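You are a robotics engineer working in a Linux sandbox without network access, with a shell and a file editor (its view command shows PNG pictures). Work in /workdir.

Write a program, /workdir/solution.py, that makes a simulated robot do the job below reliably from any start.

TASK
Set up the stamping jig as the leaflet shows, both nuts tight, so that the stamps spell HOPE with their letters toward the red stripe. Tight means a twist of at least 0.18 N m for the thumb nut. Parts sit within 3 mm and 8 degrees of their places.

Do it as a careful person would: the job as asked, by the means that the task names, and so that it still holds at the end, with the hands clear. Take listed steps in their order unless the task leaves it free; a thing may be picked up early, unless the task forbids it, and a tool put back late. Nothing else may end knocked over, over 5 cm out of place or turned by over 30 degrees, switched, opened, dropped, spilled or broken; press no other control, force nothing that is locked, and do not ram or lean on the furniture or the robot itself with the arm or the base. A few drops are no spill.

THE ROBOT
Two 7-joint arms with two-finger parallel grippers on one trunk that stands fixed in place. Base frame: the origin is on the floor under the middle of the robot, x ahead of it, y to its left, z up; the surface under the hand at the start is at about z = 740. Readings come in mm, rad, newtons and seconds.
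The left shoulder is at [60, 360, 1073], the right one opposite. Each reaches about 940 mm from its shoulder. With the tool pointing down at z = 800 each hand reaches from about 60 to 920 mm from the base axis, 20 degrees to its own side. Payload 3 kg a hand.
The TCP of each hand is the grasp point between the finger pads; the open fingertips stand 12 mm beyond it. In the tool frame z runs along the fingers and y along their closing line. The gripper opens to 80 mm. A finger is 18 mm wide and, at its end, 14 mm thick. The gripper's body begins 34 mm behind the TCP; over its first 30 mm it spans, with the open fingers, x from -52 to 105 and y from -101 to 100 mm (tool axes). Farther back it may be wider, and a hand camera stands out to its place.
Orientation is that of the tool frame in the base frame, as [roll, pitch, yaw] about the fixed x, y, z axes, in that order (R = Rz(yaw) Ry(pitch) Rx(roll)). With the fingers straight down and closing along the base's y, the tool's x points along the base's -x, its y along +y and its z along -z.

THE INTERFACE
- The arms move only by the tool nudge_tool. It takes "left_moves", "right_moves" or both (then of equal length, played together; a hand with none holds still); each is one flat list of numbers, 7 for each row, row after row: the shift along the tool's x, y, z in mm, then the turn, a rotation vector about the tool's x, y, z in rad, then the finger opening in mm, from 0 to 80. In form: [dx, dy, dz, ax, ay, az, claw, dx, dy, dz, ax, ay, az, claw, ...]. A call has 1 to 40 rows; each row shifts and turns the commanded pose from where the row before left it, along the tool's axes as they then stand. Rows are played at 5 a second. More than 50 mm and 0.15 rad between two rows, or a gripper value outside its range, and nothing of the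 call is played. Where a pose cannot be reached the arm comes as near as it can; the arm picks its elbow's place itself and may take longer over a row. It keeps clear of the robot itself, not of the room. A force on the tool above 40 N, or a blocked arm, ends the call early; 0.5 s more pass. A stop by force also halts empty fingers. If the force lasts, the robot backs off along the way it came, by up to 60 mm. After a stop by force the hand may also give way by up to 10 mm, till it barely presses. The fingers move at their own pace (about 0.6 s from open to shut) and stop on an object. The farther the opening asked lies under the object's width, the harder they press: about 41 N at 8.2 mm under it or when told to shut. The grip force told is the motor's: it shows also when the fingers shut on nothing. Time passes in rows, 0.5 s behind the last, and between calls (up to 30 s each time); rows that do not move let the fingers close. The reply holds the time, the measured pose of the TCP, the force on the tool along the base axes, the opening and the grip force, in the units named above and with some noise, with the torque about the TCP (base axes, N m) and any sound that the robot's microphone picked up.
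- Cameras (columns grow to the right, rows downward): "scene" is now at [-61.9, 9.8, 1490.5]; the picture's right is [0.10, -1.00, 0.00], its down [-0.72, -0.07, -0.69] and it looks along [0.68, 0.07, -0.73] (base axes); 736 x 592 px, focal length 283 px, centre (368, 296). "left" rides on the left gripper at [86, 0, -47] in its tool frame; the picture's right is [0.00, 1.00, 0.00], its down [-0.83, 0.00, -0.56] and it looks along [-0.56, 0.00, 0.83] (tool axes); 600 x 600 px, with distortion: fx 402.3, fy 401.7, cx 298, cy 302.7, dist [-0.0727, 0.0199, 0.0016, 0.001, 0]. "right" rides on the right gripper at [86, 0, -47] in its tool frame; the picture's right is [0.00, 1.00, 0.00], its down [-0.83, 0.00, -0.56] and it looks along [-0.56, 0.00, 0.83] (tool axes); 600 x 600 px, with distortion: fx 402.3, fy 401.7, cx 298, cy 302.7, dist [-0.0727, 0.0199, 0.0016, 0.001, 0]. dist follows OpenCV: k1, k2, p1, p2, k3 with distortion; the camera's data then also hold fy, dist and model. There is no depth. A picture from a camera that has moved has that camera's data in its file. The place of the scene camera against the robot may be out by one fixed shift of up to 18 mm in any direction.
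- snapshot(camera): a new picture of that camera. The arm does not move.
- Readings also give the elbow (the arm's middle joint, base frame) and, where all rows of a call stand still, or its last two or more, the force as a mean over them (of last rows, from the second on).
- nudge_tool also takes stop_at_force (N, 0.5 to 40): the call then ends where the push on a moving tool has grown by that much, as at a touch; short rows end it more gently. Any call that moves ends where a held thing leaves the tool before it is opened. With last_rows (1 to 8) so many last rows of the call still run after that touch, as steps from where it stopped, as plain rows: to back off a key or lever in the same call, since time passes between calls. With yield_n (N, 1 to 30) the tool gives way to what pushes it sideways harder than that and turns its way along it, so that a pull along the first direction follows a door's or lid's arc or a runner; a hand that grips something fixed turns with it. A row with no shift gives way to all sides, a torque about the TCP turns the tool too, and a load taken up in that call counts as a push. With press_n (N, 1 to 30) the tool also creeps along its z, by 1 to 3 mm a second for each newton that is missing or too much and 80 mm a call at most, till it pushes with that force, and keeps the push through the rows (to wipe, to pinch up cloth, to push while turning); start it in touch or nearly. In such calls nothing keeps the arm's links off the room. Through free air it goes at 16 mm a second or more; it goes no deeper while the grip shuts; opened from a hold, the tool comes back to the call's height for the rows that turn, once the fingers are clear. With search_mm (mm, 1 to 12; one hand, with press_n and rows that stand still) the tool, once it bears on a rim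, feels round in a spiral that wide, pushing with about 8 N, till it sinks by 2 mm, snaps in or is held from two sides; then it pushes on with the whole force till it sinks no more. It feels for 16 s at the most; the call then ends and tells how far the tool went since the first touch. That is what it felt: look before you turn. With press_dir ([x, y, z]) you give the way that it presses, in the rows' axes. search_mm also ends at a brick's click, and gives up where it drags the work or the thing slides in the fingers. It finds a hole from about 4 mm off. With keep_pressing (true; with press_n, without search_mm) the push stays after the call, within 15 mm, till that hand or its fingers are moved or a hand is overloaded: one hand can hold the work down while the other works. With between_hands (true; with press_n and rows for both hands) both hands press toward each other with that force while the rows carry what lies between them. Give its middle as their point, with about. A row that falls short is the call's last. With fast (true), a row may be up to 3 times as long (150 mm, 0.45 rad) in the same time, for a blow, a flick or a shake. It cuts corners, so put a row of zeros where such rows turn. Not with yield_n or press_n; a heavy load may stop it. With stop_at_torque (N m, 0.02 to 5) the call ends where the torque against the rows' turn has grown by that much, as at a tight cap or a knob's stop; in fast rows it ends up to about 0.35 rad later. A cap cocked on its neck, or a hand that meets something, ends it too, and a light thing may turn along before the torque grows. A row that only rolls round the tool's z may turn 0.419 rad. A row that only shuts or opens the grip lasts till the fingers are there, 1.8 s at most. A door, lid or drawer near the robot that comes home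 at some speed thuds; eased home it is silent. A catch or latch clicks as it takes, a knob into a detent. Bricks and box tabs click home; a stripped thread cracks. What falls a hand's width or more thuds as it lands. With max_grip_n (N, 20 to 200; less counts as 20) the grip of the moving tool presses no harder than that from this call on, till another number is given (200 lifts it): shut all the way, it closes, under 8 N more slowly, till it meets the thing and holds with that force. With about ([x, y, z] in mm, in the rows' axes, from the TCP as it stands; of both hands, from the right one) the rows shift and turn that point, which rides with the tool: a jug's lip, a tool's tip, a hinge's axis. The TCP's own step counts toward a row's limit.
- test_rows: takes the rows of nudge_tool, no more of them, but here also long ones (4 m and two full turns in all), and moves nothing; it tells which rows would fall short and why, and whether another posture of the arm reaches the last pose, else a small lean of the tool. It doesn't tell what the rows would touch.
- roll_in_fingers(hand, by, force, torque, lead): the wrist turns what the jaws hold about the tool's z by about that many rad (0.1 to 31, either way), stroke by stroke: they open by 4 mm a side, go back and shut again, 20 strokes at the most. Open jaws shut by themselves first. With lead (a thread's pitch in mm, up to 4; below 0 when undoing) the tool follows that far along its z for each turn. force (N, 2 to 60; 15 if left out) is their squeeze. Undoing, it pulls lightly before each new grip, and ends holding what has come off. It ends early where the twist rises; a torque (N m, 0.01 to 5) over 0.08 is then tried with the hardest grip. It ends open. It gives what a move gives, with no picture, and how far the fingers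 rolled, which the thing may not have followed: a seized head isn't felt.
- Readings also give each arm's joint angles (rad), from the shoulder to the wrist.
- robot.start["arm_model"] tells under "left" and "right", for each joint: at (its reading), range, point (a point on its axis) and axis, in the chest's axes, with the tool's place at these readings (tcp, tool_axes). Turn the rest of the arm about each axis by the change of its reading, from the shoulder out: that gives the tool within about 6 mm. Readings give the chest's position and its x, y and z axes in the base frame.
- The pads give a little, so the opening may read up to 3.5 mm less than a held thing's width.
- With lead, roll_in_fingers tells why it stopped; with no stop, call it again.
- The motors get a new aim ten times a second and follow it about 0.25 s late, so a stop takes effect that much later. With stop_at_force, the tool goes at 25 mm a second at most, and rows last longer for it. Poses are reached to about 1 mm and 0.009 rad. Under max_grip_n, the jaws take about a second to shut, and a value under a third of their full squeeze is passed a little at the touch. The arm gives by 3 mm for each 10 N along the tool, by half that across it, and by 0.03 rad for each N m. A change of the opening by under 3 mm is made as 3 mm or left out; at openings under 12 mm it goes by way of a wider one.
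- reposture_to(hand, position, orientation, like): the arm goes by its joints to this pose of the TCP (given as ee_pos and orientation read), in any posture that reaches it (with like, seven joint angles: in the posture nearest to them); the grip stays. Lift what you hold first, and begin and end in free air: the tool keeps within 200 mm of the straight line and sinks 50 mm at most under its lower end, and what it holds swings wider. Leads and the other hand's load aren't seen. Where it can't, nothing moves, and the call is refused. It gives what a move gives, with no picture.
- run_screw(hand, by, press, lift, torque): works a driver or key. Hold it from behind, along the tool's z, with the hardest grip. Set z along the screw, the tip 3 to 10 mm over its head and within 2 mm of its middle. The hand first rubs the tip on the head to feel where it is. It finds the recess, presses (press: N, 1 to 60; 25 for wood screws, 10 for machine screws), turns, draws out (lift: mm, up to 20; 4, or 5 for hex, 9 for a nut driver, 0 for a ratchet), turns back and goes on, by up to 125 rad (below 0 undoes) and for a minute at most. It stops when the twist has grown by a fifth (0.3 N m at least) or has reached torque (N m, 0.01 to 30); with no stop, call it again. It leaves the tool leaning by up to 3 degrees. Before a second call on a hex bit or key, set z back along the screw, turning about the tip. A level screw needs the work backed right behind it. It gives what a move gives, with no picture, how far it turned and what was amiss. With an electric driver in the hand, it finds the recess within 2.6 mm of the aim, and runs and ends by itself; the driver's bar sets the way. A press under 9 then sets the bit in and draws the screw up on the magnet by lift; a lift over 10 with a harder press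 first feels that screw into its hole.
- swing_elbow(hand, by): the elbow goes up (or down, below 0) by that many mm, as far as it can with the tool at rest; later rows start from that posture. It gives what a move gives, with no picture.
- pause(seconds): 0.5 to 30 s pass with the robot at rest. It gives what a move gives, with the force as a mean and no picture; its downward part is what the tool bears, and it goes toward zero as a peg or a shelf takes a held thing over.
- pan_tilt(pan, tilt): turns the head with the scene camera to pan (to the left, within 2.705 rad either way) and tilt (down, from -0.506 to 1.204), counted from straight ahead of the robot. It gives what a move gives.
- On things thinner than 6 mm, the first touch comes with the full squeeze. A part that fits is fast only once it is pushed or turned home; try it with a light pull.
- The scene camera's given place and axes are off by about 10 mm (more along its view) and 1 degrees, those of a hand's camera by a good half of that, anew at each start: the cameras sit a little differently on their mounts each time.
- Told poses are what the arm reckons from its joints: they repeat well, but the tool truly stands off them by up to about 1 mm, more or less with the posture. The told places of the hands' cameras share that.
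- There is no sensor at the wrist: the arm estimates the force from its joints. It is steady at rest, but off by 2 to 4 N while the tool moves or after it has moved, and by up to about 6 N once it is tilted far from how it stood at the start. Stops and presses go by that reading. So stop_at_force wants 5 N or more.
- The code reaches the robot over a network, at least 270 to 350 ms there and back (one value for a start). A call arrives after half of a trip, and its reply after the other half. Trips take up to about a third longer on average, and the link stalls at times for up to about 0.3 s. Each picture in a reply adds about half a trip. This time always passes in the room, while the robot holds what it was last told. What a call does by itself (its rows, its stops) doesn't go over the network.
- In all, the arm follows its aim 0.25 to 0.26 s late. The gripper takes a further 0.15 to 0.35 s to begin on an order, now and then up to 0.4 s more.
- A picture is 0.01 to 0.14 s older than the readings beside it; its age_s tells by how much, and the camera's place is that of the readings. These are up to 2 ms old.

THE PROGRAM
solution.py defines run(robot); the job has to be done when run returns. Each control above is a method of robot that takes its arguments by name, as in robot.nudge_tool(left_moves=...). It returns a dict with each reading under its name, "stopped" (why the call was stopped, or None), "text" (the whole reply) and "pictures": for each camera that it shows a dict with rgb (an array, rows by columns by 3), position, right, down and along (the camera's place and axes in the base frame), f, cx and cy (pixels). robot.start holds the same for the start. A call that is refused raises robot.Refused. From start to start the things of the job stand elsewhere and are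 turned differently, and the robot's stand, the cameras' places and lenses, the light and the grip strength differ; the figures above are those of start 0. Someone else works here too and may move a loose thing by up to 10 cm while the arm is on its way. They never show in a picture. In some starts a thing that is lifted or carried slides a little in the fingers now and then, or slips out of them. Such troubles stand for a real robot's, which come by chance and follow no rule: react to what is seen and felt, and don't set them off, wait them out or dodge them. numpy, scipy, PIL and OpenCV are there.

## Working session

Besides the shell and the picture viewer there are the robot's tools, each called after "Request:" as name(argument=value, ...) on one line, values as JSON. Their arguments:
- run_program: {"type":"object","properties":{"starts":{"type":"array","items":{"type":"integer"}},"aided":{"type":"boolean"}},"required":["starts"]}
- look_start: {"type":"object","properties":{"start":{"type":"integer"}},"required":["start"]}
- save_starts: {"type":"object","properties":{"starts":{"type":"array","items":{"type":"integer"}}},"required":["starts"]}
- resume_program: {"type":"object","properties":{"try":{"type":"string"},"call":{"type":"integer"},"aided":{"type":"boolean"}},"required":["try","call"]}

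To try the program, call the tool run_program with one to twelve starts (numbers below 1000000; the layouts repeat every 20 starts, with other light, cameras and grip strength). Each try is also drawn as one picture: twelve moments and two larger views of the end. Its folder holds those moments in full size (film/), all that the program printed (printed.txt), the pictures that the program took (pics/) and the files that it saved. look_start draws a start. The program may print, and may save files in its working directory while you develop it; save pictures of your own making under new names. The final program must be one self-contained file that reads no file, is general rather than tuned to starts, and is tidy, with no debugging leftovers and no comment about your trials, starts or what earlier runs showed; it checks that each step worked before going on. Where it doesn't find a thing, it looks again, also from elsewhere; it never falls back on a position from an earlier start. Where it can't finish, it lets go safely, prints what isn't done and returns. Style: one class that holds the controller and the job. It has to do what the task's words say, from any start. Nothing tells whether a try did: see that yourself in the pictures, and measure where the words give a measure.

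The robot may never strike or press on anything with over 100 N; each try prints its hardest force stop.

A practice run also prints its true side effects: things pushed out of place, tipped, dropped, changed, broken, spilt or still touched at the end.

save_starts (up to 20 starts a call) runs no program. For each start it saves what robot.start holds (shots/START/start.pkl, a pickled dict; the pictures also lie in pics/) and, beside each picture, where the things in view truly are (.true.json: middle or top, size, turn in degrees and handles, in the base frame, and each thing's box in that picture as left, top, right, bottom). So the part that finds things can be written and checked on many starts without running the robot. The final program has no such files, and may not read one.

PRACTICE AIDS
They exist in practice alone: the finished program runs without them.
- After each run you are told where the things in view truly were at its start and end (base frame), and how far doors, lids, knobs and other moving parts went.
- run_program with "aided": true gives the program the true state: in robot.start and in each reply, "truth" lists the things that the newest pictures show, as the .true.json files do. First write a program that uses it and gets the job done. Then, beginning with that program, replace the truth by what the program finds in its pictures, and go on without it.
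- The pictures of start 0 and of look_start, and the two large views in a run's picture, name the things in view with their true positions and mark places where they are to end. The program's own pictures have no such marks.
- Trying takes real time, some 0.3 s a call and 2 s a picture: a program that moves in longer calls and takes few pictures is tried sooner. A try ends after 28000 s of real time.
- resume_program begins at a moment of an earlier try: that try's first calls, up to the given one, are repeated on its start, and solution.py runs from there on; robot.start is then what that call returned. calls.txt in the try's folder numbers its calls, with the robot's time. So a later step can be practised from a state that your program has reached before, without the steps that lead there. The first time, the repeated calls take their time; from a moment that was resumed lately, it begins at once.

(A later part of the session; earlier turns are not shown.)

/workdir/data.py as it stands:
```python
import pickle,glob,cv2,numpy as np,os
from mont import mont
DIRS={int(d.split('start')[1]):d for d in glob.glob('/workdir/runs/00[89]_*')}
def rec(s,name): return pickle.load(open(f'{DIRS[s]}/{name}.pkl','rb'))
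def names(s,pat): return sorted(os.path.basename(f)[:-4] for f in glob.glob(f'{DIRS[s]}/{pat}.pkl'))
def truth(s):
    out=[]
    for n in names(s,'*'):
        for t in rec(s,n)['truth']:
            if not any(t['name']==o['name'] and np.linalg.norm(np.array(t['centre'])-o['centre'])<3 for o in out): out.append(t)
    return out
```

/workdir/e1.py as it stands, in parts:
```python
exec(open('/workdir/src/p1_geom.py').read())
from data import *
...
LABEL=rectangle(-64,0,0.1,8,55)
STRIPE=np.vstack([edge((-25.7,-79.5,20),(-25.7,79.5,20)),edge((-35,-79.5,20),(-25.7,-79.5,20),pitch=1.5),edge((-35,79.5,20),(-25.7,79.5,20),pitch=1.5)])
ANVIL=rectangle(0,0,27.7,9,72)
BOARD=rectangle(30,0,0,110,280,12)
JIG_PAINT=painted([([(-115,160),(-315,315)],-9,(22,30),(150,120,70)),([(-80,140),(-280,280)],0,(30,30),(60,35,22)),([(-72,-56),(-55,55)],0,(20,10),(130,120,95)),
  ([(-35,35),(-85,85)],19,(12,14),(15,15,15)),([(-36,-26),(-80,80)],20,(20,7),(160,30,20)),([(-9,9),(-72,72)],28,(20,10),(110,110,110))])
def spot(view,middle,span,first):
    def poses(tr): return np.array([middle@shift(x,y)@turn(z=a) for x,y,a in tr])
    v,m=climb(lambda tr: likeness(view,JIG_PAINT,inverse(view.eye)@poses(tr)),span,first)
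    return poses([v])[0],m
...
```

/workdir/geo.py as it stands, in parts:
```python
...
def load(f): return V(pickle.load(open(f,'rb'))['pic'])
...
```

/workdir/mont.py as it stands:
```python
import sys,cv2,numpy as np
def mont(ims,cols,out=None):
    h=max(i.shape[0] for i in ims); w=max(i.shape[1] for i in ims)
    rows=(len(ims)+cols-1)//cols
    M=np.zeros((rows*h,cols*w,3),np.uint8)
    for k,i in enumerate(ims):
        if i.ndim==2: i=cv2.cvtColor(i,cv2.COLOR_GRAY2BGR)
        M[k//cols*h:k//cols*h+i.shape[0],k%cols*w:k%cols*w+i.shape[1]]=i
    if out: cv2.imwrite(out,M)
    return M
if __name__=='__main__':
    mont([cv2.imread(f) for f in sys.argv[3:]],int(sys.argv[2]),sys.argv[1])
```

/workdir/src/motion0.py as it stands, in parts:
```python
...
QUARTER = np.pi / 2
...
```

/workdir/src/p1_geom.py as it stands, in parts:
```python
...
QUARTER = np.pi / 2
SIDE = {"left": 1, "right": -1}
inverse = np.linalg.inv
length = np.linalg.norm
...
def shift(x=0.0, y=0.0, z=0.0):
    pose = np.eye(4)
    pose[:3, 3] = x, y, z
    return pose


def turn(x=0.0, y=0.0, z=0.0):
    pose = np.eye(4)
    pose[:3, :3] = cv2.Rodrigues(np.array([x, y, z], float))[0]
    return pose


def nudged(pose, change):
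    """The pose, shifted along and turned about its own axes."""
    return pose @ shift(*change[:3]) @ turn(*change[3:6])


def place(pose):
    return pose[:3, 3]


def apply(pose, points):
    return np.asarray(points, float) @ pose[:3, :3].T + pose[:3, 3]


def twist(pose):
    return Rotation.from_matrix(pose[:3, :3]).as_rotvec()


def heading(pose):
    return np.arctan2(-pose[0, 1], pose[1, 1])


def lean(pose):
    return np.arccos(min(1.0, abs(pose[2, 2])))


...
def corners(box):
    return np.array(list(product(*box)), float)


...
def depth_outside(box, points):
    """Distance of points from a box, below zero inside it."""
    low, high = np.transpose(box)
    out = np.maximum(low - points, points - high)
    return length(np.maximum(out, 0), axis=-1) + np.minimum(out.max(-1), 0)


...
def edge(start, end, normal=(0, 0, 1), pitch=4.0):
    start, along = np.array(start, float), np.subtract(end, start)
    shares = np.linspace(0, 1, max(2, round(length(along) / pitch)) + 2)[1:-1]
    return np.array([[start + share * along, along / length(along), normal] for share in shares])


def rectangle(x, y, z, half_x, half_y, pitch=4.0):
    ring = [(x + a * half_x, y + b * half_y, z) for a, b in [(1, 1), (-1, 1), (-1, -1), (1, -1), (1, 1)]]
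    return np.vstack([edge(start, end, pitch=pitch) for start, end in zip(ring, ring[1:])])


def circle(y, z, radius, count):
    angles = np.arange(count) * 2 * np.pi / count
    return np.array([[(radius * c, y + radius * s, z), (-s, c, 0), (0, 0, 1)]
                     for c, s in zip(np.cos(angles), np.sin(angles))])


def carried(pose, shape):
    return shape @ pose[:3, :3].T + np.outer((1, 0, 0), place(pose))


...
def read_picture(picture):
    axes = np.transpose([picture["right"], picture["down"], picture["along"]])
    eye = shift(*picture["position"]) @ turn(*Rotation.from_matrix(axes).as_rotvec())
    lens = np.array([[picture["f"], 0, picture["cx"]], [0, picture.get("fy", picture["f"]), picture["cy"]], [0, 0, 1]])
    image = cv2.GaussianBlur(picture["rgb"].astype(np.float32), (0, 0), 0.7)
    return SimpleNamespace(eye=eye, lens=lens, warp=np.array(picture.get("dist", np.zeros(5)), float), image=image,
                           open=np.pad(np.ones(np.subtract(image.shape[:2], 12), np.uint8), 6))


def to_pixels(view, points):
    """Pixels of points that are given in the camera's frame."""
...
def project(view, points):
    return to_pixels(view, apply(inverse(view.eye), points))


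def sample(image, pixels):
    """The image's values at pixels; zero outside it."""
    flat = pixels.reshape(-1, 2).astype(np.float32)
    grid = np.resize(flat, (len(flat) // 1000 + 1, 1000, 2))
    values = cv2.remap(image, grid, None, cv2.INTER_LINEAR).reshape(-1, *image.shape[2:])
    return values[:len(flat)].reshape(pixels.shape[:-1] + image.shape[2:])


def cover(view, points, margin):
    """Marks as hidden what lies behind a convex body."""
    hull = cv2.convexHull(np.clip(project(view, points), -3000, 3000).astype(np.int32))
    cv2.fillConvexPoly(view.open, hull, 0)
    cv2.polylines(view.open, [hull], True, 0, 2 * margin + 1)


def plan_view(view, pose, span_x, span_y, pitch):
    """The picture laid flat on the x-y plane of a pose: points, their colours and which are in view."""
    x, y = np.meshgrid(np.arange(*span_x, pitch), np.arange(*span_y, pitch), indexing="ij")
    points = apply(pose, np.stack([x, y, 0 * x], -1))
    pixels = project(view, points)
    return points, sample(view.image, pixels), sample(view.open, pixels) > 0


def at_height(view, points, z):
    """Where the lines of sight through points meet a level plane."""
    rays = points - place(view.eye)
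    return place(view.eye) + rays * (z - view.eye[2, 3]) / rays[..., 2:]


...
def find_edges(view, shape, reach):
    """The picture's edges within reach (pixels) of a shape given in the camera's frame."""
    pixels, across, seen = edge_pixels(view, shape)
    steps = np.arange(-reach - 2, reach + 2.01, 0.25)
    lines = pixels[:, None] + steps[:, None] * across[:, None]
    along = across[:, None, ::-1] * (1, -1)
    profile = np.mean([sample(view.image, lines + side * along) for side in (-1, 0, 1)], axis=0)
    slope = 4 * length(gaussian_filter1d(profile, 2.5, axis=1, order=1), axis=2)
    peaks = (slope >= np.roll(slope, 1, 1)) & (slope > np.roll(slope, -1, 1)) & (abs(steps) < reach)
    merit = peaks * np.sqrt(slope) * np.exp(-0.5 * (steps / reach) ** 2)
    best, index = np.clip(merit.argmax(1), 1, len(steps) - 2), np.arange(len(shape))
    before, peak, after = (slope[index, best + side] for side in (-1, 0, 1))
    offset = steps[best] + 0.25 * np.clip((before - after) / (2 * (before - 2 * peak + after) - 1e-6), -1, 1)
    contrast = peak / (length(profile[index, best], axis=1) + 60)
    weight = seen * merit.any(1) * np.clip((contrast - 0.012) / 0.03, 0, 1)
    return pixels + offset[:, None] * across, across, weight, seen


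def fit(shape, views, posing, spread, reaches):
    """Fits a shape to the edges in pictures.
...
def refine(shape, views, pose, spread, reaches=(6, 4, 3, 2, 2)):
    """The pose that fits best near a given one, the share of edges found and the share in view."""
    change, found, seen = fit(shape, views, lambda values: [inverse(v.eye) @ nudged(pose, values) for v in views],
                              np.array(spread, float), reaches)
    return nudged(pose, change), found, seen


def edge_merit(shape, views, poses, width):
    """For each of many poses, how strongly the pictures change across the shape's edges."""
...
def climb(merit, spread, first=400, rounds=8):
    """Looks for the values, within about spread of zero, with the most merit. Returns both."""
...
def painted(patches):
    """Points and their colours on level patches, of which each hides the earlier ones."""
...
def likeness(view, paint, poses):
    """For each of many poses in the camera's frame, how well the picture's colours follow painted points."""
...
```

```bash
cd /workdir && cat > e2.py <<'E'
from e1 import *
import sys
FINGER_BOXES=[[(-9, 9), (0, 15), (-6, 12)], [(-10.5, 10.5), (0, 21), (-20, -6)], [(-10.5, 10.5), (0, 27), (-34, -20)]]
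MOUNT=np.eye(4); MOUNT[:3,:3]=np.array([[0,1,0],[-0.8265,0,-0.563],[-0.563,0,0.8265]]).T; MOUNT[:3,3]=86,0,-47
def mkview(r,corr=np.eye(4),margin=25,opening=80):
    v=read_picture(r['pic']); v.tool=v.eye@inverse(MOUNT); v.eye=v.eye@corr
    for sg in (1,-1):
        pts=np.vstack([corners(b) for b in FINGER_BOXES])
        cover(v,apply(v.tool,(pts+(0,opening/2,0))*(1,sg,1)),margin)
    return v
def calibrate(views,jig,SHAPE,zs=3):
    def merit(tr):
        jigs=np.array([jig@shift(*t[:2])@turn(z=t[2]) for t in tr]); backs=np.array([shift(*-t[3:]) for t in tr])
        return sum(likeness(v,JIG_PAINT,backs@inverse(v.eye)@jigs) for v in views)/len(views)
    t,m=climb(merit,(15,15,.04,12,12,20),300)
    jig=jig@shift(*t[:2])@turn(z=t[2]); corr=shift(*t[3:])
    def posing(x):
        j=jig@shift(*x[6:9])@turn(z=x[9]); back=inverse(nudged(corr,x[:6]))
        return [back@inverse(v.eye)@shift(*x[10+3*i:13+3*i])@j for i,v in enumerate(views)]
    x,found,seen=fit(SHAPE,views,posing,np.array([6,6,6,.015,.015,.015,10,10,zs,.03]+[.1]*3*len(views)),(10,8,6,4,3,2,2))
    return nudged(corr,x[:6]),jig@shift(*x[6:9])@turn(z=x[9]),found,seen,m,x,posing(x)
if __name__=='__main__':
  out={}; R={}
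  parts=dict(label=LABEL,stripe=STRIPE,anvil=ANVIL,board=BOARD)
  for s in sorted(DIRS):
    tr=truth(s); J=np.array([t for t in tr if t['name']=='stamping jig'][0]['centre'][:2]+[749])
    for h in SIDE:
        t0=time.time()
        views=[mkview(rec(s,n)) for n in names(s,h+'_cal*')]
        j,m=spot(views[0],shift(*J+(10,-10,0)),(60,60,.1),600)
        corr,jig,found,seen,m,x,poses=calibrate(views,j,np.vstack(list(parts.values())))
        print(s,h[0],'m %.2f found %.2f seen %.2f'%(m,found,seen),place(corr),twist(corr)*100,'jig',place(jig)-J,round(heading(jig)*1000,1),'nuis',abs(x[10:]).max().round(2),round(time.time()-t0,1))
        out[s,h]=(corr,jig)
        for v,p in zip(views,poses):
            for k,sh in parts.items():
                c=carried(p,sh); px,ac,w,seen=find_edges(v,c,3)
                n=np.cross(sh[:,1],sh[:,2]); d=((to_pixels(v,apply(p,sh[:,0]+n*.1))-to_pixels(v,c[:,0]))*ac).sum(1)*10
                mm=((px-to_pixels(v,c[:,0]))*ac).sum(1)/d
                for i in np.flatnonzero(w>.8):
                    key=(k,'xy'[int(abs(n[i,1])>.5)],float(sh[i,0,int(abs(n[i,1])>.5)].round(1)),'near' if (place(inverse(p))-sh[i,0])@(np.sign((sh[i,0]-sh[:,0].mean(0))@n[i])*n[i])>0 else 'far')
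                    R.setdefault(key,[]).append(mm[i]*n[i,:2].sum())
  for k in sorted(R): print(k,len(R[k]),np.percentile(R[k],[25,50,75]))
  pickle.dump(out,open('cal.pkl','wb'))
E
python e2.py
```

```text
0 l m 0.82 found 0.79 seen 0.75 [4.59 0.16 0.77] [-0.92 -0.18  0.59] jig [0.44 0.46 0.06] 2.0 nuis 0.09 2.1
0 r m 0.82 found 0.77 seen 0.75 [ 1.57 -1.19  8.85] [-1.09  0.03  0.51] jig [ 0.97 -0.07 -0.18] 2.2 nuis 0.19 2.1
2 l m 0.88 found 0.98 seen 0.76 [ 7.03  2.71 -4.74] [ 0.38 -0.4   0.73] jig [ 0.44 -0.06 -0.54] 1.7 nuis 0.07 2.2
2 r m 0.87 found 0.91 seen 0.76 [-10.33  -6.03 -11.93] [ 0.19  0.1  -0.95] jig [ 0.01 -0.12 -0.5 ] 3.2 nuis 0.11 2.1
3 l m 0.90 found 0.97 seen 0.74 [ 0.52 -2.72 10.83] [ 0.02 -0.3  -0.78] jig [-0.38  0.1  -0.64] -2.1 nuis 0.19 2.0
3 r m 0.88 found 0.96 seen 0.76 [ 1.84  0.86 -3.44] [-0.72 -0.65 -0.02] jig [-0.45  1.15 -0.32] 2.5 nuis 0.07 2.0
4 l m 0.88 found 0.97 seen 0.75 [-0.42  1.58 -2.88] [-0.12 -0.08  0.29] jig [-0.71  0.07 -0.69] -2.9 nuis 0.12 2.0
4 r m 0.89 found 0.98 seen 0.74 [-2.39 -4.28 11.99] [-0.66  1.11 -0.35] jig [0.01 1.25 0.27] 3.2 nuis 0.1 2.0
8 l m 0.83 found 0.94 seen 0.75 [-5.31 -1.55 -0.68] [-1.01  0.16  0.1 ] jig [-0.27 -0.1  -0.12] -2.5 nuis 0.2 2.2
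8 r m 0.84 found 0.93 seen 0.74 [  8.14  -2.27 -13.41] [-0.85  0.09 -0.33] jig [1.3  0.43 1.37] -2.8 nuis 0.12 2.0
9 l m 0.91 found 0.98 seen 0.75 [-2.9  -1.34  7.56] [-0.44  0.67 -0.47] jig [-0.56  0.19 -0.74] 3.0 nuis 0.13 2.0
9 r m 0.88 found 0.98 seen 0.75 [-1.3   1.53  0.42] [-1.33  1.43  0.48] jig [ 0.53 -0.28 -0.57] -1.2 nuis 0.2 2.1
10 l m 0.90 found 0.98 seen 0.75 [ 1.61 -0.45  3.06] [-0.7   0.22 -0.28] jig [ 0.61  0.41 -0.  ] -0.0 nuis 0.21 2.0
10 r m 0.91 found 0.98 seen 0.75 [-6.86 -3.86  1.27] [-0.46 -1.16  0.73] jig [-0.26 -0.02 -0.43] 0.4 nuis 0.09 2.0
11 l m 0.89 found 0.98 seen 0.76 [ 4.1   1.38 -7.18] [-0.87 -0.94 -1.37] jig [0.32 0.31 0.28] 1.5 nuis 0.15 1.9
11 r m 0.91 found 0.97 seen 0.71 [ 1.63  2.6  -3.57] [ 0.79  0.51 -1.51] jig [ 0.56  0.26 -0.59] 2.4 nuis 0.17 2.0
12 l m 0.82 found 0.82 seen 0.75 [ 0.68 -2.94  5.86] [-0.85  0.28  0.  ] jig [ 0.08  0.11 -0.57] -0.8 nuis 0.13 1.4
12 r m 0.83 found 0.81 seen 0.75 [-0.82  3.73 -7.16] [0.9  0.75 0.79] jig [-0.02  1.44 -1.54] 3.2 nuis 0.16 1.4
13 l m 0.88 found 0.96 seen 0.76 [-2.19 -1.12 -8.07] [ 0.    0.65 -0.46] jig [ 0.19 -0.53 -0.77] 0.9 nuis 0.12 1.8
13 r m 0.89 found 0.97 seen 0.75 [ 0.48 -3.58  1.14] [-0.74  0.93  0.7 ] jig [-0.13  0.01 -0.94] 2.1 nuis 0.15 1.6
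14 l m 0.89 found 0.98 seen 0.75 [1.1  3.48 3.72] [-0.52 -0.95 -0.95] jig [-0.14  0.31 -0.34] 0.3 nuis 0.18 1.6
14 r m 0.90 found 0.98 seen 0.76 [-4.72 -0.79 -7.82] [ 0.57  0.93 -1.31] jig [-0.01  0.48 -0.69] 1.2 nuis 0.11 1.5
15 l m 0.89 found 0.97 seen 0.75 [ 2.13 -4.57  2.01] [ 0.11 -1.25 -0.39] jig [-0.27  0.27 -0.03] 1.2 nuis 0.07 1.5
15 r m 0.89 found 0.94 seen 0.75 [-0.89 -5.9   2.77] [-1.2  -0.37  0.21] jig [ 0.01  1.32 -0.06] 2.5 nuis 0.14 1.5
16 l m 0.90 found 0.98 seen 0.75 [-2.21  3.91  5.78] [-0.14  0.74  0.66] jig [-0.61  0.9  -0.74] 0.4 nuis 0.13 1.4
16 r m 0.88 found 0.96 seen 0.76 [ 0.16  4.38 -4.01] [-1.   -0.19  0.87] jig [ 0.37 -0.02 -0.19] 1.3 nuis 0.13 1.4
17 l m 0.89 found 0.98 seen 0.75 [-1.28 -1.77 -0.53] [-0.25  0.85  1.32] jig [ 0.23 -0.41  0.18] 2.0 nuis 0.07 1.7
17 r m 0.90 found 0.99 seen 0.76 [ 3.02 -0.16 -2.82] [-0.16 -0.54 -0.84] jig [-0.31 -0.35 -0.95] 1.0 nuis 0.09 1.5
18 l m 0.89 found 0.98 seen 0.72 [-2.62  0.12 15.78] [-0.17 -0.28  0.54] jig [ 0.04  0.18 -0.68] -0.1 nuis 0.18 1.4
18 r m 0.89 found 0.99 seen 0.76 [-2.87 -3.28 -3.4 ] [-0.91 -0.85  1.16] jig [-0.38  0.56 -0.06] 3.2 nuis 0.08 1.7
19 l m 0.89 found 0.98 seen 0.76 [ 1.46  5.97 -3.3 ] [-0.11  0.64  1.87] jig [-0.21 -0.56 -0.62] -1.5 nuis 0.11 1.5
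19 r m 0.89 found 0.98 seen 0.76 [ 2.54  3.46 -7.17] [ 0.88 -0.25  0.62] jig [-0.49  0.13 -0.75] -0.6 nuis 0.06 1.4
('anvil', 'x', -9.0, 'far') 1105 [-0.01  0.1   0.25]
('anvil', 'x', -9.0, 'near') 5727 [-0.46 -0.29 -0.14]
('anvil', 'x', 9.0, 'far') 5527 [-0.01  0.07  0.16]
('anvil', 'x', 9.0, 'near') 1152 [-0.25 -0.14 -0.04]
('anvil', 'y', -72.0, 'far') 528 [-0.25 -0.1  -0.01]
('anvil', 'y', -72.0, 'near') 200 [-0.09 -0.03  0.04]
('anvil', 'y', 72.0, 'far') 515 [0.04 0.15 0.29]
('anvil', 'y', 72.0, 'near') 192 [0.01 0.07 0.15]
('board', 'x', -80.0, 'far') 2331 [0.21 0.34 0.54]
('board', 'x', -80.0, 'near') 3082 [-0.05  0.02  0.11]
('board', 'x', 140.0, 'far') 3149 [-0.51 -0.23 -0.01]
('board', 'y', -280.0, 'far') 153 [-1.56 -0.28  0.64]
('board', 'y', 280.0, 'far') 249 [-0.73  0.04  1.01]
('label', 'x', -72.0, 'far') 1739 [-0.25 -0.17 -0.1 ]
('label', 'x', -72.0, 'near') 3249 [-0.15 -0.11 -0.07]
('label', 'x', -56.0, 'far') 3340 [0.04 0.08 0.13]
('label', 'x', -56.0, 'near') 1711 [-0.01  0.04  0.1 ]
('label', 'y', -55.0, 'far') 506 [-0.3  -0.2  -0.11]
('label', 'y', -55.0, 'near') 256 [-0.15 -0.1  -0.05]
('label', 'y', 55.0, 'far') 471 [0.07 0.15 0.26]
('label', 'y', 55.0, 'near') 216 [0.03 0.07 0.13]
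('stripe', 'x', -25.7, 'far') 5251 [0.07 0.12 0.19]
('stripe', 'x', -25.7, 'near') 2400 [-0.1   0.04  0.11]
('stripe', 'y', -79.5, 'far') 856 [-0.22 -0.08  0.01]
('stripe', 'y', -79.5, 'near') 294 [-0.09 -0.01  0.05]
('stripe', 'y', 79.5, 'far') 858 [0.   0.07 0.2 ]
('stripe', 'y', 79.5, 'near') 288 [-0.05 -0.    0.05]
```

```bash
cd /workdir && python - <<'E'
s=open('src/p1_geom.py').read()
s=s.replace("""    image = cv2.GaussianBlur(picture["rgb"].astype(np.float32), (0, 0), 0.7)
""","""    image = cv2.GaussianBlur(picture["rgb"].astype(np.float32) ** GAMMA, (0, 0), 0.7) ** (1 / GAMMA)
""")
s=s.replace("""SIDE = {""","""GAMMA = 2.2
SIDE = {""")
s=s.replace("""    profile = np.mean([sample(view.image, lines + side * along) for side in (-1, 0, 1)], axis=0)
    slope = 4 * length(gaussian_filter1d(profile, 2.5, axis=1, order=1), axis=2)
""","""    light = np.mean([sample(view.image, lines + side * along) ** GAMMA for side in (-1, 0, 1)], axis=0)
    slope = 4 * length(gaussian_filter1d(light, 2.5, axis=1, order=1), axis=2)
    level = length(light, axis=2) + 40 ** GAMMA
""")
s=s.replace("merit = peaks * np.sqrt(slope) *","merit = peaks * np.sqrt(slope / level) *")
s=s.replace("""    contrast = peak / (length(profile[index, best], axis=1) + 60)
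    weight = seen * merit.any(1) * np.clip((contrast - 0.012) / 0.03, 0, 1)
""","""    weight = seen * merit.any(1) * np.clip((peak / level[index, best] - 0.03) / 0.07, 0, 1)
""")
open('src/p1_geom.py','w').write(s)
E
python e2.py > o.txt; tail -27 o.txt; python - <<'E'
import pickle,numpy as np,sys
sys.path.insert(0,'/workdir')
from data import *
c=pickle.load(open('/workdir/cal.pkl','rb'))
e=np.array([j[:3,3]-([t for t in truth(s) if t['name']=='stamping jig'][0]['centre'][:2]+[749]) for (s,h),(k,j) in c.items()]); print(e.mean(0),e.std(0))
E
```

```text
('anvil', 'x', -9.0, 'far') 1111 [0.27 0.39 0.49]
('anvil', 'x', -9.0, 'near') 5727 [-0.1   0.01  0.12]
('anvil', 'x', 9.0, 'far') 5527 [-0.04  0.04  0.12]
('anvil', 'x', 9.0, 'near') 1152 [-0.35 -0.25 -0.14]
('anvil', 'y', -72.0, 'far') 522 [-0.14 -0.04  0.05]
('anvil', 'y', -72.0, 'near') 200 [-0.06  0.01  0.08]
('anvil', 'y', 72.0, 'far') 513 [-0.01  0.08  0.19]
('anvil', 'y', 72.0, 'near') 192 [-0.04  0.03  0.12]
('board', 'x', -80.0, 'far') 2322 [0.16 0.3  0.5 ]
('board', 'x', -80.0, 'near') 3070 [-0.11 -0.03  0.04]
('board', 'x', 140.0, 'far') 3145 [-0.2   0.03  0.24]
('board', 'y', -280.0, 'far') 149 [-1.77 -0.51  0.17]
('board', 'y', 280.0, 'far') 250 [-0.57  0.27  0.95]
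('label', 'x', -72.0, 'far') 1739 [-0.06 -0.01  0.06]
('label', 'x', -72.0, 'near') 3245 [-0.01  0.03  0.07]
('label', 'x', -56.0, 'far') 3342 [-0.04 -0.    0.03]
('label', 'x', -56.0, 'near') 1675 [-0.08 -0.03  0.02]
('label', 'y', -55.0, 'far') 510 [-0.22 -0.13 -0.05]
('label', 'y', -55.0, 'near') 252 [-0.13 -0.1  -0.04]
('label', 'y', 55.0, 'far') 470 [0.01 0.08 0.16]
('label', 'y', 55.0, 'near') 214 [0.02 0.07 0.12]
('stripe', 'x', -25.7, 'far') 5251 [-0.08 -0.04  0.  ]
('stripe', 'x', -25.7, 'near') 2400 [-0.24 -0.12 -0.05]
('stripe', 'y', -79.5, 'far') 856 [-0.04  0.05  0.15]
('stripe', 'y', -79.5, 'near') 294 [-0.05  0.02  0.11]
('stripe', 'y', 79.5, 'far') 858 [-0.17 -0.07  0.03]
('stripe', 'y', 79.5, 'near') 288 [-0.08 -0.03  0.03]
[-0.09192773  0.24178833 -0.42328193] [0.45851567 0.5135102  0.50118012]
```

```bash
cd /workdir && cat > e3.py <<'E'
from e2 import *
CAL=pickle.load(open('/workdir/cal.pkl','rb'))
def vw(s,n): r=rec(s,n); return mkview(r,CAL[s,r['hand']][0],8)
def tposes(s,key):
    return [np.array(t['centre'],float) for t in truth(s) if key in t['name']]
def ruler(im,sc):
    im=np.ascontiguousarray((255*(im[:,:,::-1]/255)**.65).astype(np.uint8))
    h,w=im.shape[:2]
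    for k in range(0,h,sc*2): cv2.line(im,(0,k),(10 if k%(10*sc)==0 else 4,k),(0,255,0))
    for k in range(0,w,sc*2): cv2.line(im,(k,0),(k,10 if k%(10*sc)==0 else 4),(0,255,0))
    return im
if __name__=='__main__':
  ims=[]
  for s in (2,14,17):
    v=vw(s,names(s,'right_stamp*a')[0]); off=place(CAL[s,'right'][1])-np.r_[tposes(s,'stamping jig')[0][:2] if 0 else [t for t in truth(s) if t['name']=='stamping jig'][0]['centre'][:2],749]
    c=tposes(s,'green')[0]+off
    P=shift(c[0]-6,c[1]+60,821+off[2])@turn(y=QUARTER)
    p,col,seen=plan_view(v,P,(-10,60),(-80,80),1/8); ims.append(ruler(col[:,::-1],8))
  mont(ims,1,'v/a.png')
E
python e3.py
```

```text
(no output)
```

View /workdir/v/a.png

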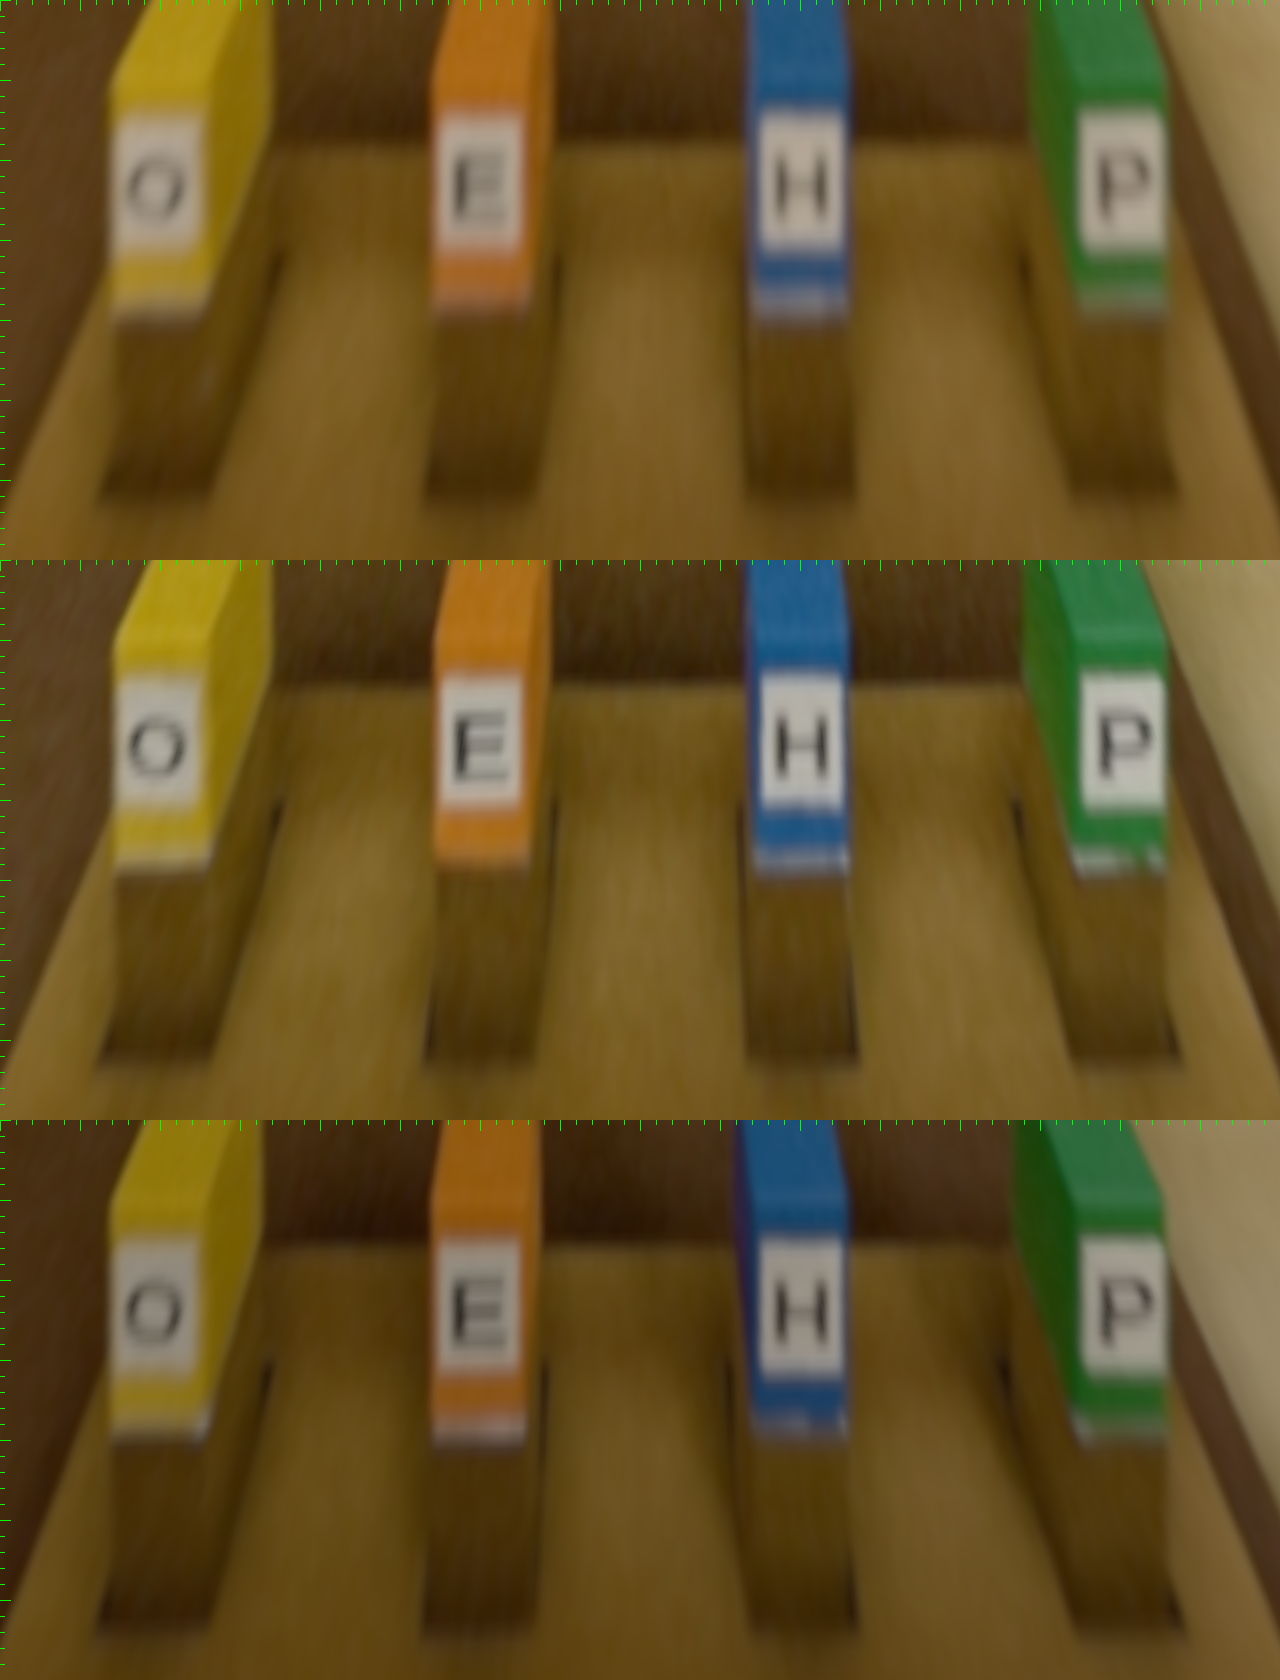

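```bash
cd /workdir/src && cat > p2_models.py <<'E'


# ---------------------------------------------------------------- the things

STUDS = (60, -60)
SOCKETS = (30, 10, -10, -30)
RACK_SLOTS = (-125, -165, -205, -245)
TABLE_Z, ANVIL_Z, STUD_Z = -9.0, 27.8, 57.0

LABEL = rectangle(-64, 0, 0.1, 8, 55)
STRIPE = np.vstack([edge((-25.8, -79.5, 20), (-25.8, 79.5, 20)),
                    *[edge((-35, y, 20), (-25.8, y, 20), pitch=1.5) for y in (-79.5, 79.5)]])
MARKS = np.vstack([LABEL, STRIPE, rectangle(30, 0, 0, 110, 280, 16)])
ANVIL = rectangle(0, 0, ANVIL_Z, 8.9, 72)
WOOD, WHITE, BLACK = (150, 120, 70), (150, 150, 145), (15, 15, 15)
JIG_PAINT = painted([([(-115, 160), (-315, 315)], TABLE_Z, (22, 30), WOOD),
                     ([(-80, 140), (-280, 280)], 0, (30, 30), (60, 35, 22)),
                     ([(-72, -56), (-55, 55)], 0, (20, 10), (130, 120, 95)),
                     ([(-35, 35), (-85, 85)], 19, (12, 14), BLACK),
                     ([(-36, -26), (-80, 80)], 20, (20, 7), (160, 30, 20)),
                     ([(-9, 9), (-72, 72)], ANVIL_Z, (20, 10), (110, 110, 110))])
BOARD = [(-80, 140), (-280, 280), (TABLE_Z, 0)]
RACK = [(50, 80), (-265, -105), (0, 22)]
FIXTURES = [[(-600, 900), (-900, 900), (-100, TABLE_Z)], BOARD, RACK, [(-36, 35), (-85, 85), (0, 20)],
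            [(-9, 9), (-72, 72), (0, ANVIL_Z)], *[[(-3, 3), (y - 3, y + 3), (0, STUD_Z)] for y in STUDS],
            *[[(-37, -13), (y - 6, y + 6), (0, 10)] for y in (145, 235)]]

LEAFLET_SLOPE = turn(y=np.radians(-70))
LEAFLET = [(0, 282), (-210, 210), (-30, 0)]
LEAFLET_EDGES = carried(LEAFLET_SLOPE, np.vstack([edge((1, -210, 0), (1, 210, 0), pitch=8),
                                                  *[edge((0, y, 0), (90, y, 0)) for y in (-210, 210)]]))
LEAFLET_FACE = apply(LEAFLET_SLOPE, corners([(5, 12, 20), np.linspace(-204, 204, 50), [0]]))
LEAFLET_AROUND = np.vstack([corners([(-7, -14), np.linspace(-225, 225, 50), [0]]),
                            corners([(0, 8, 16), (-245, -232, -219, 219, 232, 245), [0]])])


def stamp_edges():
    side = [edge((-6, y, top), (-6, y, bottom), (-1, 0, 0), pitch)
            for y in (-6, 6) for top, bottom, pitch in [(0, -28, 2), (-28, -72, 4)]]
    side += [edge((-6, -6, z), (-6, 6, z), (-1, 0, 0), 1.5) for z in (-28, -72)]
    return np.vstack([rectangle(0, 0, 0, 6, 6, 1.5), *[carried(turn(z=k * QUARTER), np.vstack(side)) for k in range(4)]])


ROUND_HOLES = np.vstack([circle(y, 0, 3.45, 16) for y in STUDS])
KINDS = {
    "plate": SimpleNamespace(box=[(-13, 13), (-70, 70), (-1.5, 0)], edges=np.vstack([rectangle(0, 0, 0, 13, 70), ROUND_HOLES])),
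    "guide": SimpleNamespace(box=[(-13, 13), (-72, 72), (-20, 0)],
                             edges=np.vstack([rectangle(0, 0, 0, 13, 72), ROUND_HOLES,
                                              *[rectangle(0, y, 0, 6.45, 6.45, 2.5) for y in SOCKETS]])),
    "nut": SimpleNamespace(box=[(-13, 13), (-13, 13), (-14, 0)], edges=np.vstack([circle(0, 0, 12.7, 48), circle(0, 0, 3.1, 20)])),
    "stamp": SimpleNamespace(box=[(-6, 6), (-6, 6), (-72, 0)], edges=stamp_edges()),
}


# ---------------------------------------------------------------- finding them

def warmth(colours):
    return np.log((colours[..., 0] + 10) / (colours[..., 2] + 10))


def dark_holes(view, plane):
    """Small dark spots in a bright face near a plane: their points on it, and the colour round each."""
    points, colours, seen = plan_view(view, plane, (-260, 290), (-440, 440), 0.8)
    bright = np.log(cv2.GaussianBlur(colours[..., :2].mean(-1), (0, 0), 1.0) + 10)
    ring = np.round(circle(0, 0, 8, 12)[:, 0, :2]).astype(int)
    depth = np.min([np.roll(bright * seen, step, (0, 1)) for step in ring], axis=0) - bright
    depth = cv2.GaussianBlur(np.maximum(depth, 0) * seen, (0, 0), 1.5)
    spots = np.argwhere((depth > 0.12) & (depth == maximum_filter(depth, 11)))
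    return [(points[i, j], np.median(colours[tuple(((ring + (i, j)) % bright.shape).T)], axis=0)) for i, j in spots]


def guess_nut(view, views, hole):
    def pose(values):
        return shift(*at_height(view, hole, hole[2] + values[0])) @ turn(*values[1:])

    values, _ = climb(lambda trials: edge_merit(KINDS["nut"].edges, views, [pose(t) for t in trials], 1.5),
                      (18, 0.75, 0.75), 300, 5)
    return pose(values)


def bar_pose(one, other, roll=0.0):
    along = (one - other) / length(one - other)
    return shift(*(one + other) / 2) @ turn(z=np.arctan2(-along[0], along[1])) @ turn(x=np.arcsin(along[2])) @ turn(y=roll)


def guess_bar(kind, view, views, one, other):
    """A plate or guide whose round holes lie on two lines of sight, if the edges speak for one."""
    z = view.eye[2, 3] + (one[2] - view.eye[2, 3]) * (STUDS[0] - STUDS[1]) / length(one - other)

    def pose(values):
        return bar_pose(at_height(view, one, z + values[0] + values[1]), at_height(view, other, z + values[0] - values[1]), values[2])

    edges = KINDS[kind].edges
    if edge_merit(edges, [view], [pose((0, 0, 0))], 2)[0] > 0.45:
        return pose(climb(lambda trials: edge_merit(edges, views, [pose(t) for t in trials], 2), (10, 15, 0.4), 150, 4)[0])
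E
cd .. && cat > e4.py <<'E'
from e3 import *
exec(open('/workdir/src/p2_models.py').read())
def in_view(views,p): return [v for v in views if sample(v.open,project(v,p[None]))[0]>0]
def find_leaflet(views,jig):
    maps=[]
    for v in views:
        px=project(v,apply(jig,JIG_PAINT[0][JIG_PAINT[0][:,2]==TABLE_Z])); ok=sample(v.open,px)>0
        wood=np.median(warmth(sample(v.image,px[ok])))
        maps.append(np.clip((wood-warmth(v.image))/0.25-1.3,-1,1).astype(np.float32)*v.open)
    def pose(t): return jig@shift(200+t[0],t[1],TABLE_Z)@turn(z=t[2])
    pts=np.vstack([LEAFLET_FACE,LEAFLET_AROUND]); sign=np.r_[np.ones(len(LEAFLET_FACE)),-np.ones(len(LEAFLET_AROUND))]
    def merit(tr):
        P=np.array([apply(pose(t),pts) for t in tr])
        return sum(sample(m,project(v,P))@sign for v,m in zip(views,maps))/len(pts)/len(views)
    t,m=climb(merit,(70,220,.3),1200)
    return pose(t),m
def find_loose(views,jig):
    found=[]
    def taken(v,p):
        return any(depth_outside(np.array(KINDS[k].box)[:2],apply(inverse(P),at_height(v,p,P[2,3]))[:2])<2 for k,P,f in found)
    holes=[dark_holes(v,jig@shift(z=14)) for v in views]
    for v,hs in zip(views,holes):
        for (a,ca),(b,cb) in combinations(hs,2):
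            if 105<length(a-b)<145 and not taken(v,(a+b)/2):
                vs=in_view(views,(a+b)/2)
                for kind in ('guide','plate'):
                    P=guess_bar(kind,v,vs,a,b)
                    if P is None: continue
                    P,f,seen=refine(KINDS[kind].edges,vs,P,[3,3,3,.05,.1,.05])
                    if DEBUG: print('   bar',kind,place(P),round(f,2),round(seen,2))
                    if f>0.72: found.append((kind,P,f)); break
    for v,hs in zip(views,holes):
        for a,c in hs:
            if warmth(c)>0.3 and c[1]>0.55*c[0] and not taken(v,a) and depth_outside(LEAFLET,apply(inverse(LF@LEAFLET_SLOPE),a)*(1,1,1))>5 and apply(inverse(LF),a)[0]<0:
                vs=in_view(views,a)
                P=guess_nut(v,vs,a); P,f,seen=refine(KINDS['nut'].edges,vs,P,[2,2,3,.2,.2,1e-3],(3,2,2))
                if DEBUG: print('   nut',place(P),round(f,2),round(seen,2),c,round(warmth(c),2))
                if f>0.6: found.append(('nut',P,f))
    return found,[len(h) for h in holes]
DEBUG=len(sys.argv)>1
if __name__=='__main__':
  for s in ([int(a) for a in sys.argv[1:]] or sorted(DIRS)):
    t0=time.time(); tr=truth(s); jig=CAL[s,'right'][1]
    views=[vw(s,n) for n in names(s,'*sur*')]
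    LF,m=find_leaflet(views,jig)
    L=[t for t in tr if 'jig leaf' in t['name']][0]; T=shift(*L['centre'][:2],740)@turn(z=np.radians(L['yaw']+90))@shift(-96.5)
    LF2,f,seen=refine(LEAFLET_EDGES,views,LF,[5,8,.01,1e-3,1e-3,.02])
    print(s,'leaf %.2f'%m,place(inverse(T)@LF)[:2],place(inverse(T)@LF2)[:2],round(np.degrees(heading(inverse(T)@LF2)),1),round(f,2),end=' | ')
    found,n=find_loose(views,jig)
    for k,P,f in found:
        mid=apply(P,[0,0,KINDS[k].box[2][0]/2]); t=min([t for t in tr if t['name'].endswith(k)],key=lambda t:length(mid-t['centre']))
        print(k,(mid-t['centre']).round(1),'%d/%d'%(np.degrees(lean(P)),t['tilt']),'%.2f'%f,end='; ')
    print(sum(n),round(time.time()-t0,1))
E
python e4.py
```

```text
0 leaf 0.36 [3.05 0.3 ] [ 4.92 -0.89] 0.8 0.58 | guide [ 0.4 -0.2 -0.2] 0/0 1.00; plate [ 0.2  0.2 -0.4] 1/0 1.00; nut [ 1.4 -0.4 -0.2] 6/0 0.93; nut [ 0.7 -0.7  0.4] 2/0 0.88; 33 8.4
2 leaf 0.36 [ 1.31 -1.11] [ 3.65 -0.43] 0.2 0.55 | plate [ 0.3 -0.3 -1.3] 1/0 0.90; guide [ 0.5 -0.3 -0.7] 0/0 0.91; guide [ 237.4 -211.5  -18.9] 42/0 0.91; nut [-0.2 -0.3 -1.3] 2/0 0.97; nut [-0.  -0.2 -1.4] 2/0 1.00; 28 5.0
3 leaf 0.45 [1.68 4.58] [1.6  0.29] -0.3 0.66 | plate [-0.9  0.1 -0.7] 1/0 0.96; guide [-1.  -0.1 -0.2] 0/0 0.91; guide [ 238.3 -276.1  -11.7] 39/0 0.73; nut [-0.7  0.6  0. ] 3/0 0.94; nut [-0.5  0.9 -0.8] 2/0 0.98; 31 7.4
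4 leaf 0.35 [ 2.35 -1.29] [5.08 0.31] 0.8 0.64 | plate [-0.9  0.3 -0.6] 2/0 0.94; guide [-0.9 -0.   0.2] 1/0 0.86; nut [0.6 1.2 0.3] 16/19 0.90; nut [0.3 0.9 0.6] 39/43 0.87; 29 5.6
8 leaf 0.46 [2.56 2.72] [ 4.99 -0.13] 0.5 0.65 | plate [-0.2  0.1 -0.9] 2/0 0.77; guide [-0.1 -0.1 -0.3] 0/0 0.73; nut [0.7 0.7 0.4] 2/0 0.82; nut [0.6 0.4 2.1] 14/18 0.73; 30 5.9
9 leaf 0.50 [ 1.94 -3.25] [4.85 0.65] 0.1 0.68 | plate [-0.5  0.1 -2.1] 1/0 0.82; guide [-0.2  0.2 -1.4] 0/0 0.82; nut [ 0.4 -0.  -1.2] 4/0 0.81; nut [ 1.1 -0.5 -1.4] 1/0 0.99; 30 8.5
10 leaf 0.43 [ 1.64 -4.06] [4.47 0.51] -0.2 0.59 | plate [ 0.5  0.5 -0.4] 1/0 1.00; guide [ 0.4  0.6 -0.2] 0/0 0.95; nut [-0.5 -0.1 -1.2] 0/0 0.92; nut [-0.3 -0.4 -0.8] 15/18 0.91; 32 6.9
11 leaf 0.34 [ 6.29 -6.21] [ 5.83 -8.31] 0.8 0.54 | plate [ 0.1  0.  -0.7] 1/0 1.00; guide [ 0.3  0.1 -0.5] 0/0 1.00; nut [ 0.7 -0.2 -1.7] 1/0 0.99; nut [ 1.3 -0.3 -1.4] 5/0 0.98; 29 5.8
12 leaf 0.40 [6.31 2.31] [5.54 2.34] -0.2 0.67 | guide [-0.2  0.4 -0.4] 0/0 0.95; plate [-0.1  0.2 -1.3] 1/0 0.93; nut [ 1.1  0.2 -3.8] 3/0 1.00; nut [ 1.4  1.1 -2.8] 13/16 0.97; 34 9.5
13 leaf 0.41 [ 1.85 -4.24] [ 4.57 -0.74] 0.8 0.6 | plate [ 0.3 -0.7 -0.9] 1/0 0.88; guide [ 0.8 -1.2 -0.4] 12/11 0.79; nut [-0.3 -0.6 -2.4] 1/0 0.96; nut [ 0.3 -0.5 -1.9] 3/0 1.00; 31 5.7
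14 leaf 0.35 [ 4.16 -3.92] [6.24 0.58] -0.5 0.76 | plate [-0.5  0.3 -0.7] 1/0 1.00; guide [-0.5  0.3 -0.2] 0/0 1.00; nut [-0.1  0.7 -1.3] 16/17 0.94; nut [ 0.1  0.3 -1.4] 2/0 0.99; 30 6.7
15 leaf 0.49 [2.26 1.64] [5.62 1.13] 0.2 0.76 | plate [-0.4  0.4 -0.4] 1/0 0.96; guide [-0.4  0.5  0.1] 0/0 0.91; nut [0.6 1.8 1.3] 19/17 0.96; nut [ 0.4  1.4 -1.1] 3/0 1.00; 31 6.8
16 leaf 0.36 [ 1.74 -2.56] [ 3.07 -0.2 ] 1.0 0.55 | plate [-1.1  0.6 -0.9] 1/0 0.89; guide [-1.   0.7 -0.6] 0/0 0.84; guide [ 254.8 -238.9  -12.8] 40/0 0.74; nut [-0.5  0.5 -0.4] 36/39 0.97; 31 6.3
17 leaf 0.37 [3.78 5.11] [4.27 7.04] 0.1 0.7 | plate [ 0.2 -0.4 -0.5] 2/0 0.86; guide [ 0.3 -0.3 -0.3] 0/0 0.85; nut [-0.3 -0.8 -1.2] 5/0 0.95; nut [-0.6 -0.7 -1.4] 1/0 1.00; 25 7.3
18 leaf 0.40 [ 1.73 -5.52] [3.67 0.58] -0.9 0.62 | plate [-0.4  0.5 -1.2] 1/0 1.00; guide [-0.2  0.4 -0.9] 0/0 1.00; nut [-0.1  0.4 -0.2] 3/0 0.93; nut [-0.2  0.4 -0.5] 2/0 0.92; 30 8.4
19 leaf 0.37 [2.74 2.75] [4.15 0.51] 0.1 0.72 | plate [-0.4 -0.3 -1.1] 1/0 1.00; guide [-0.3 -0.4 -0.5] 0/0 0.99; nut [-0.3  0.7 -1.6] 34/35 0.84; nut [-0.5  0.2 -1.8] 3/0 1.00; 25 8.8
```

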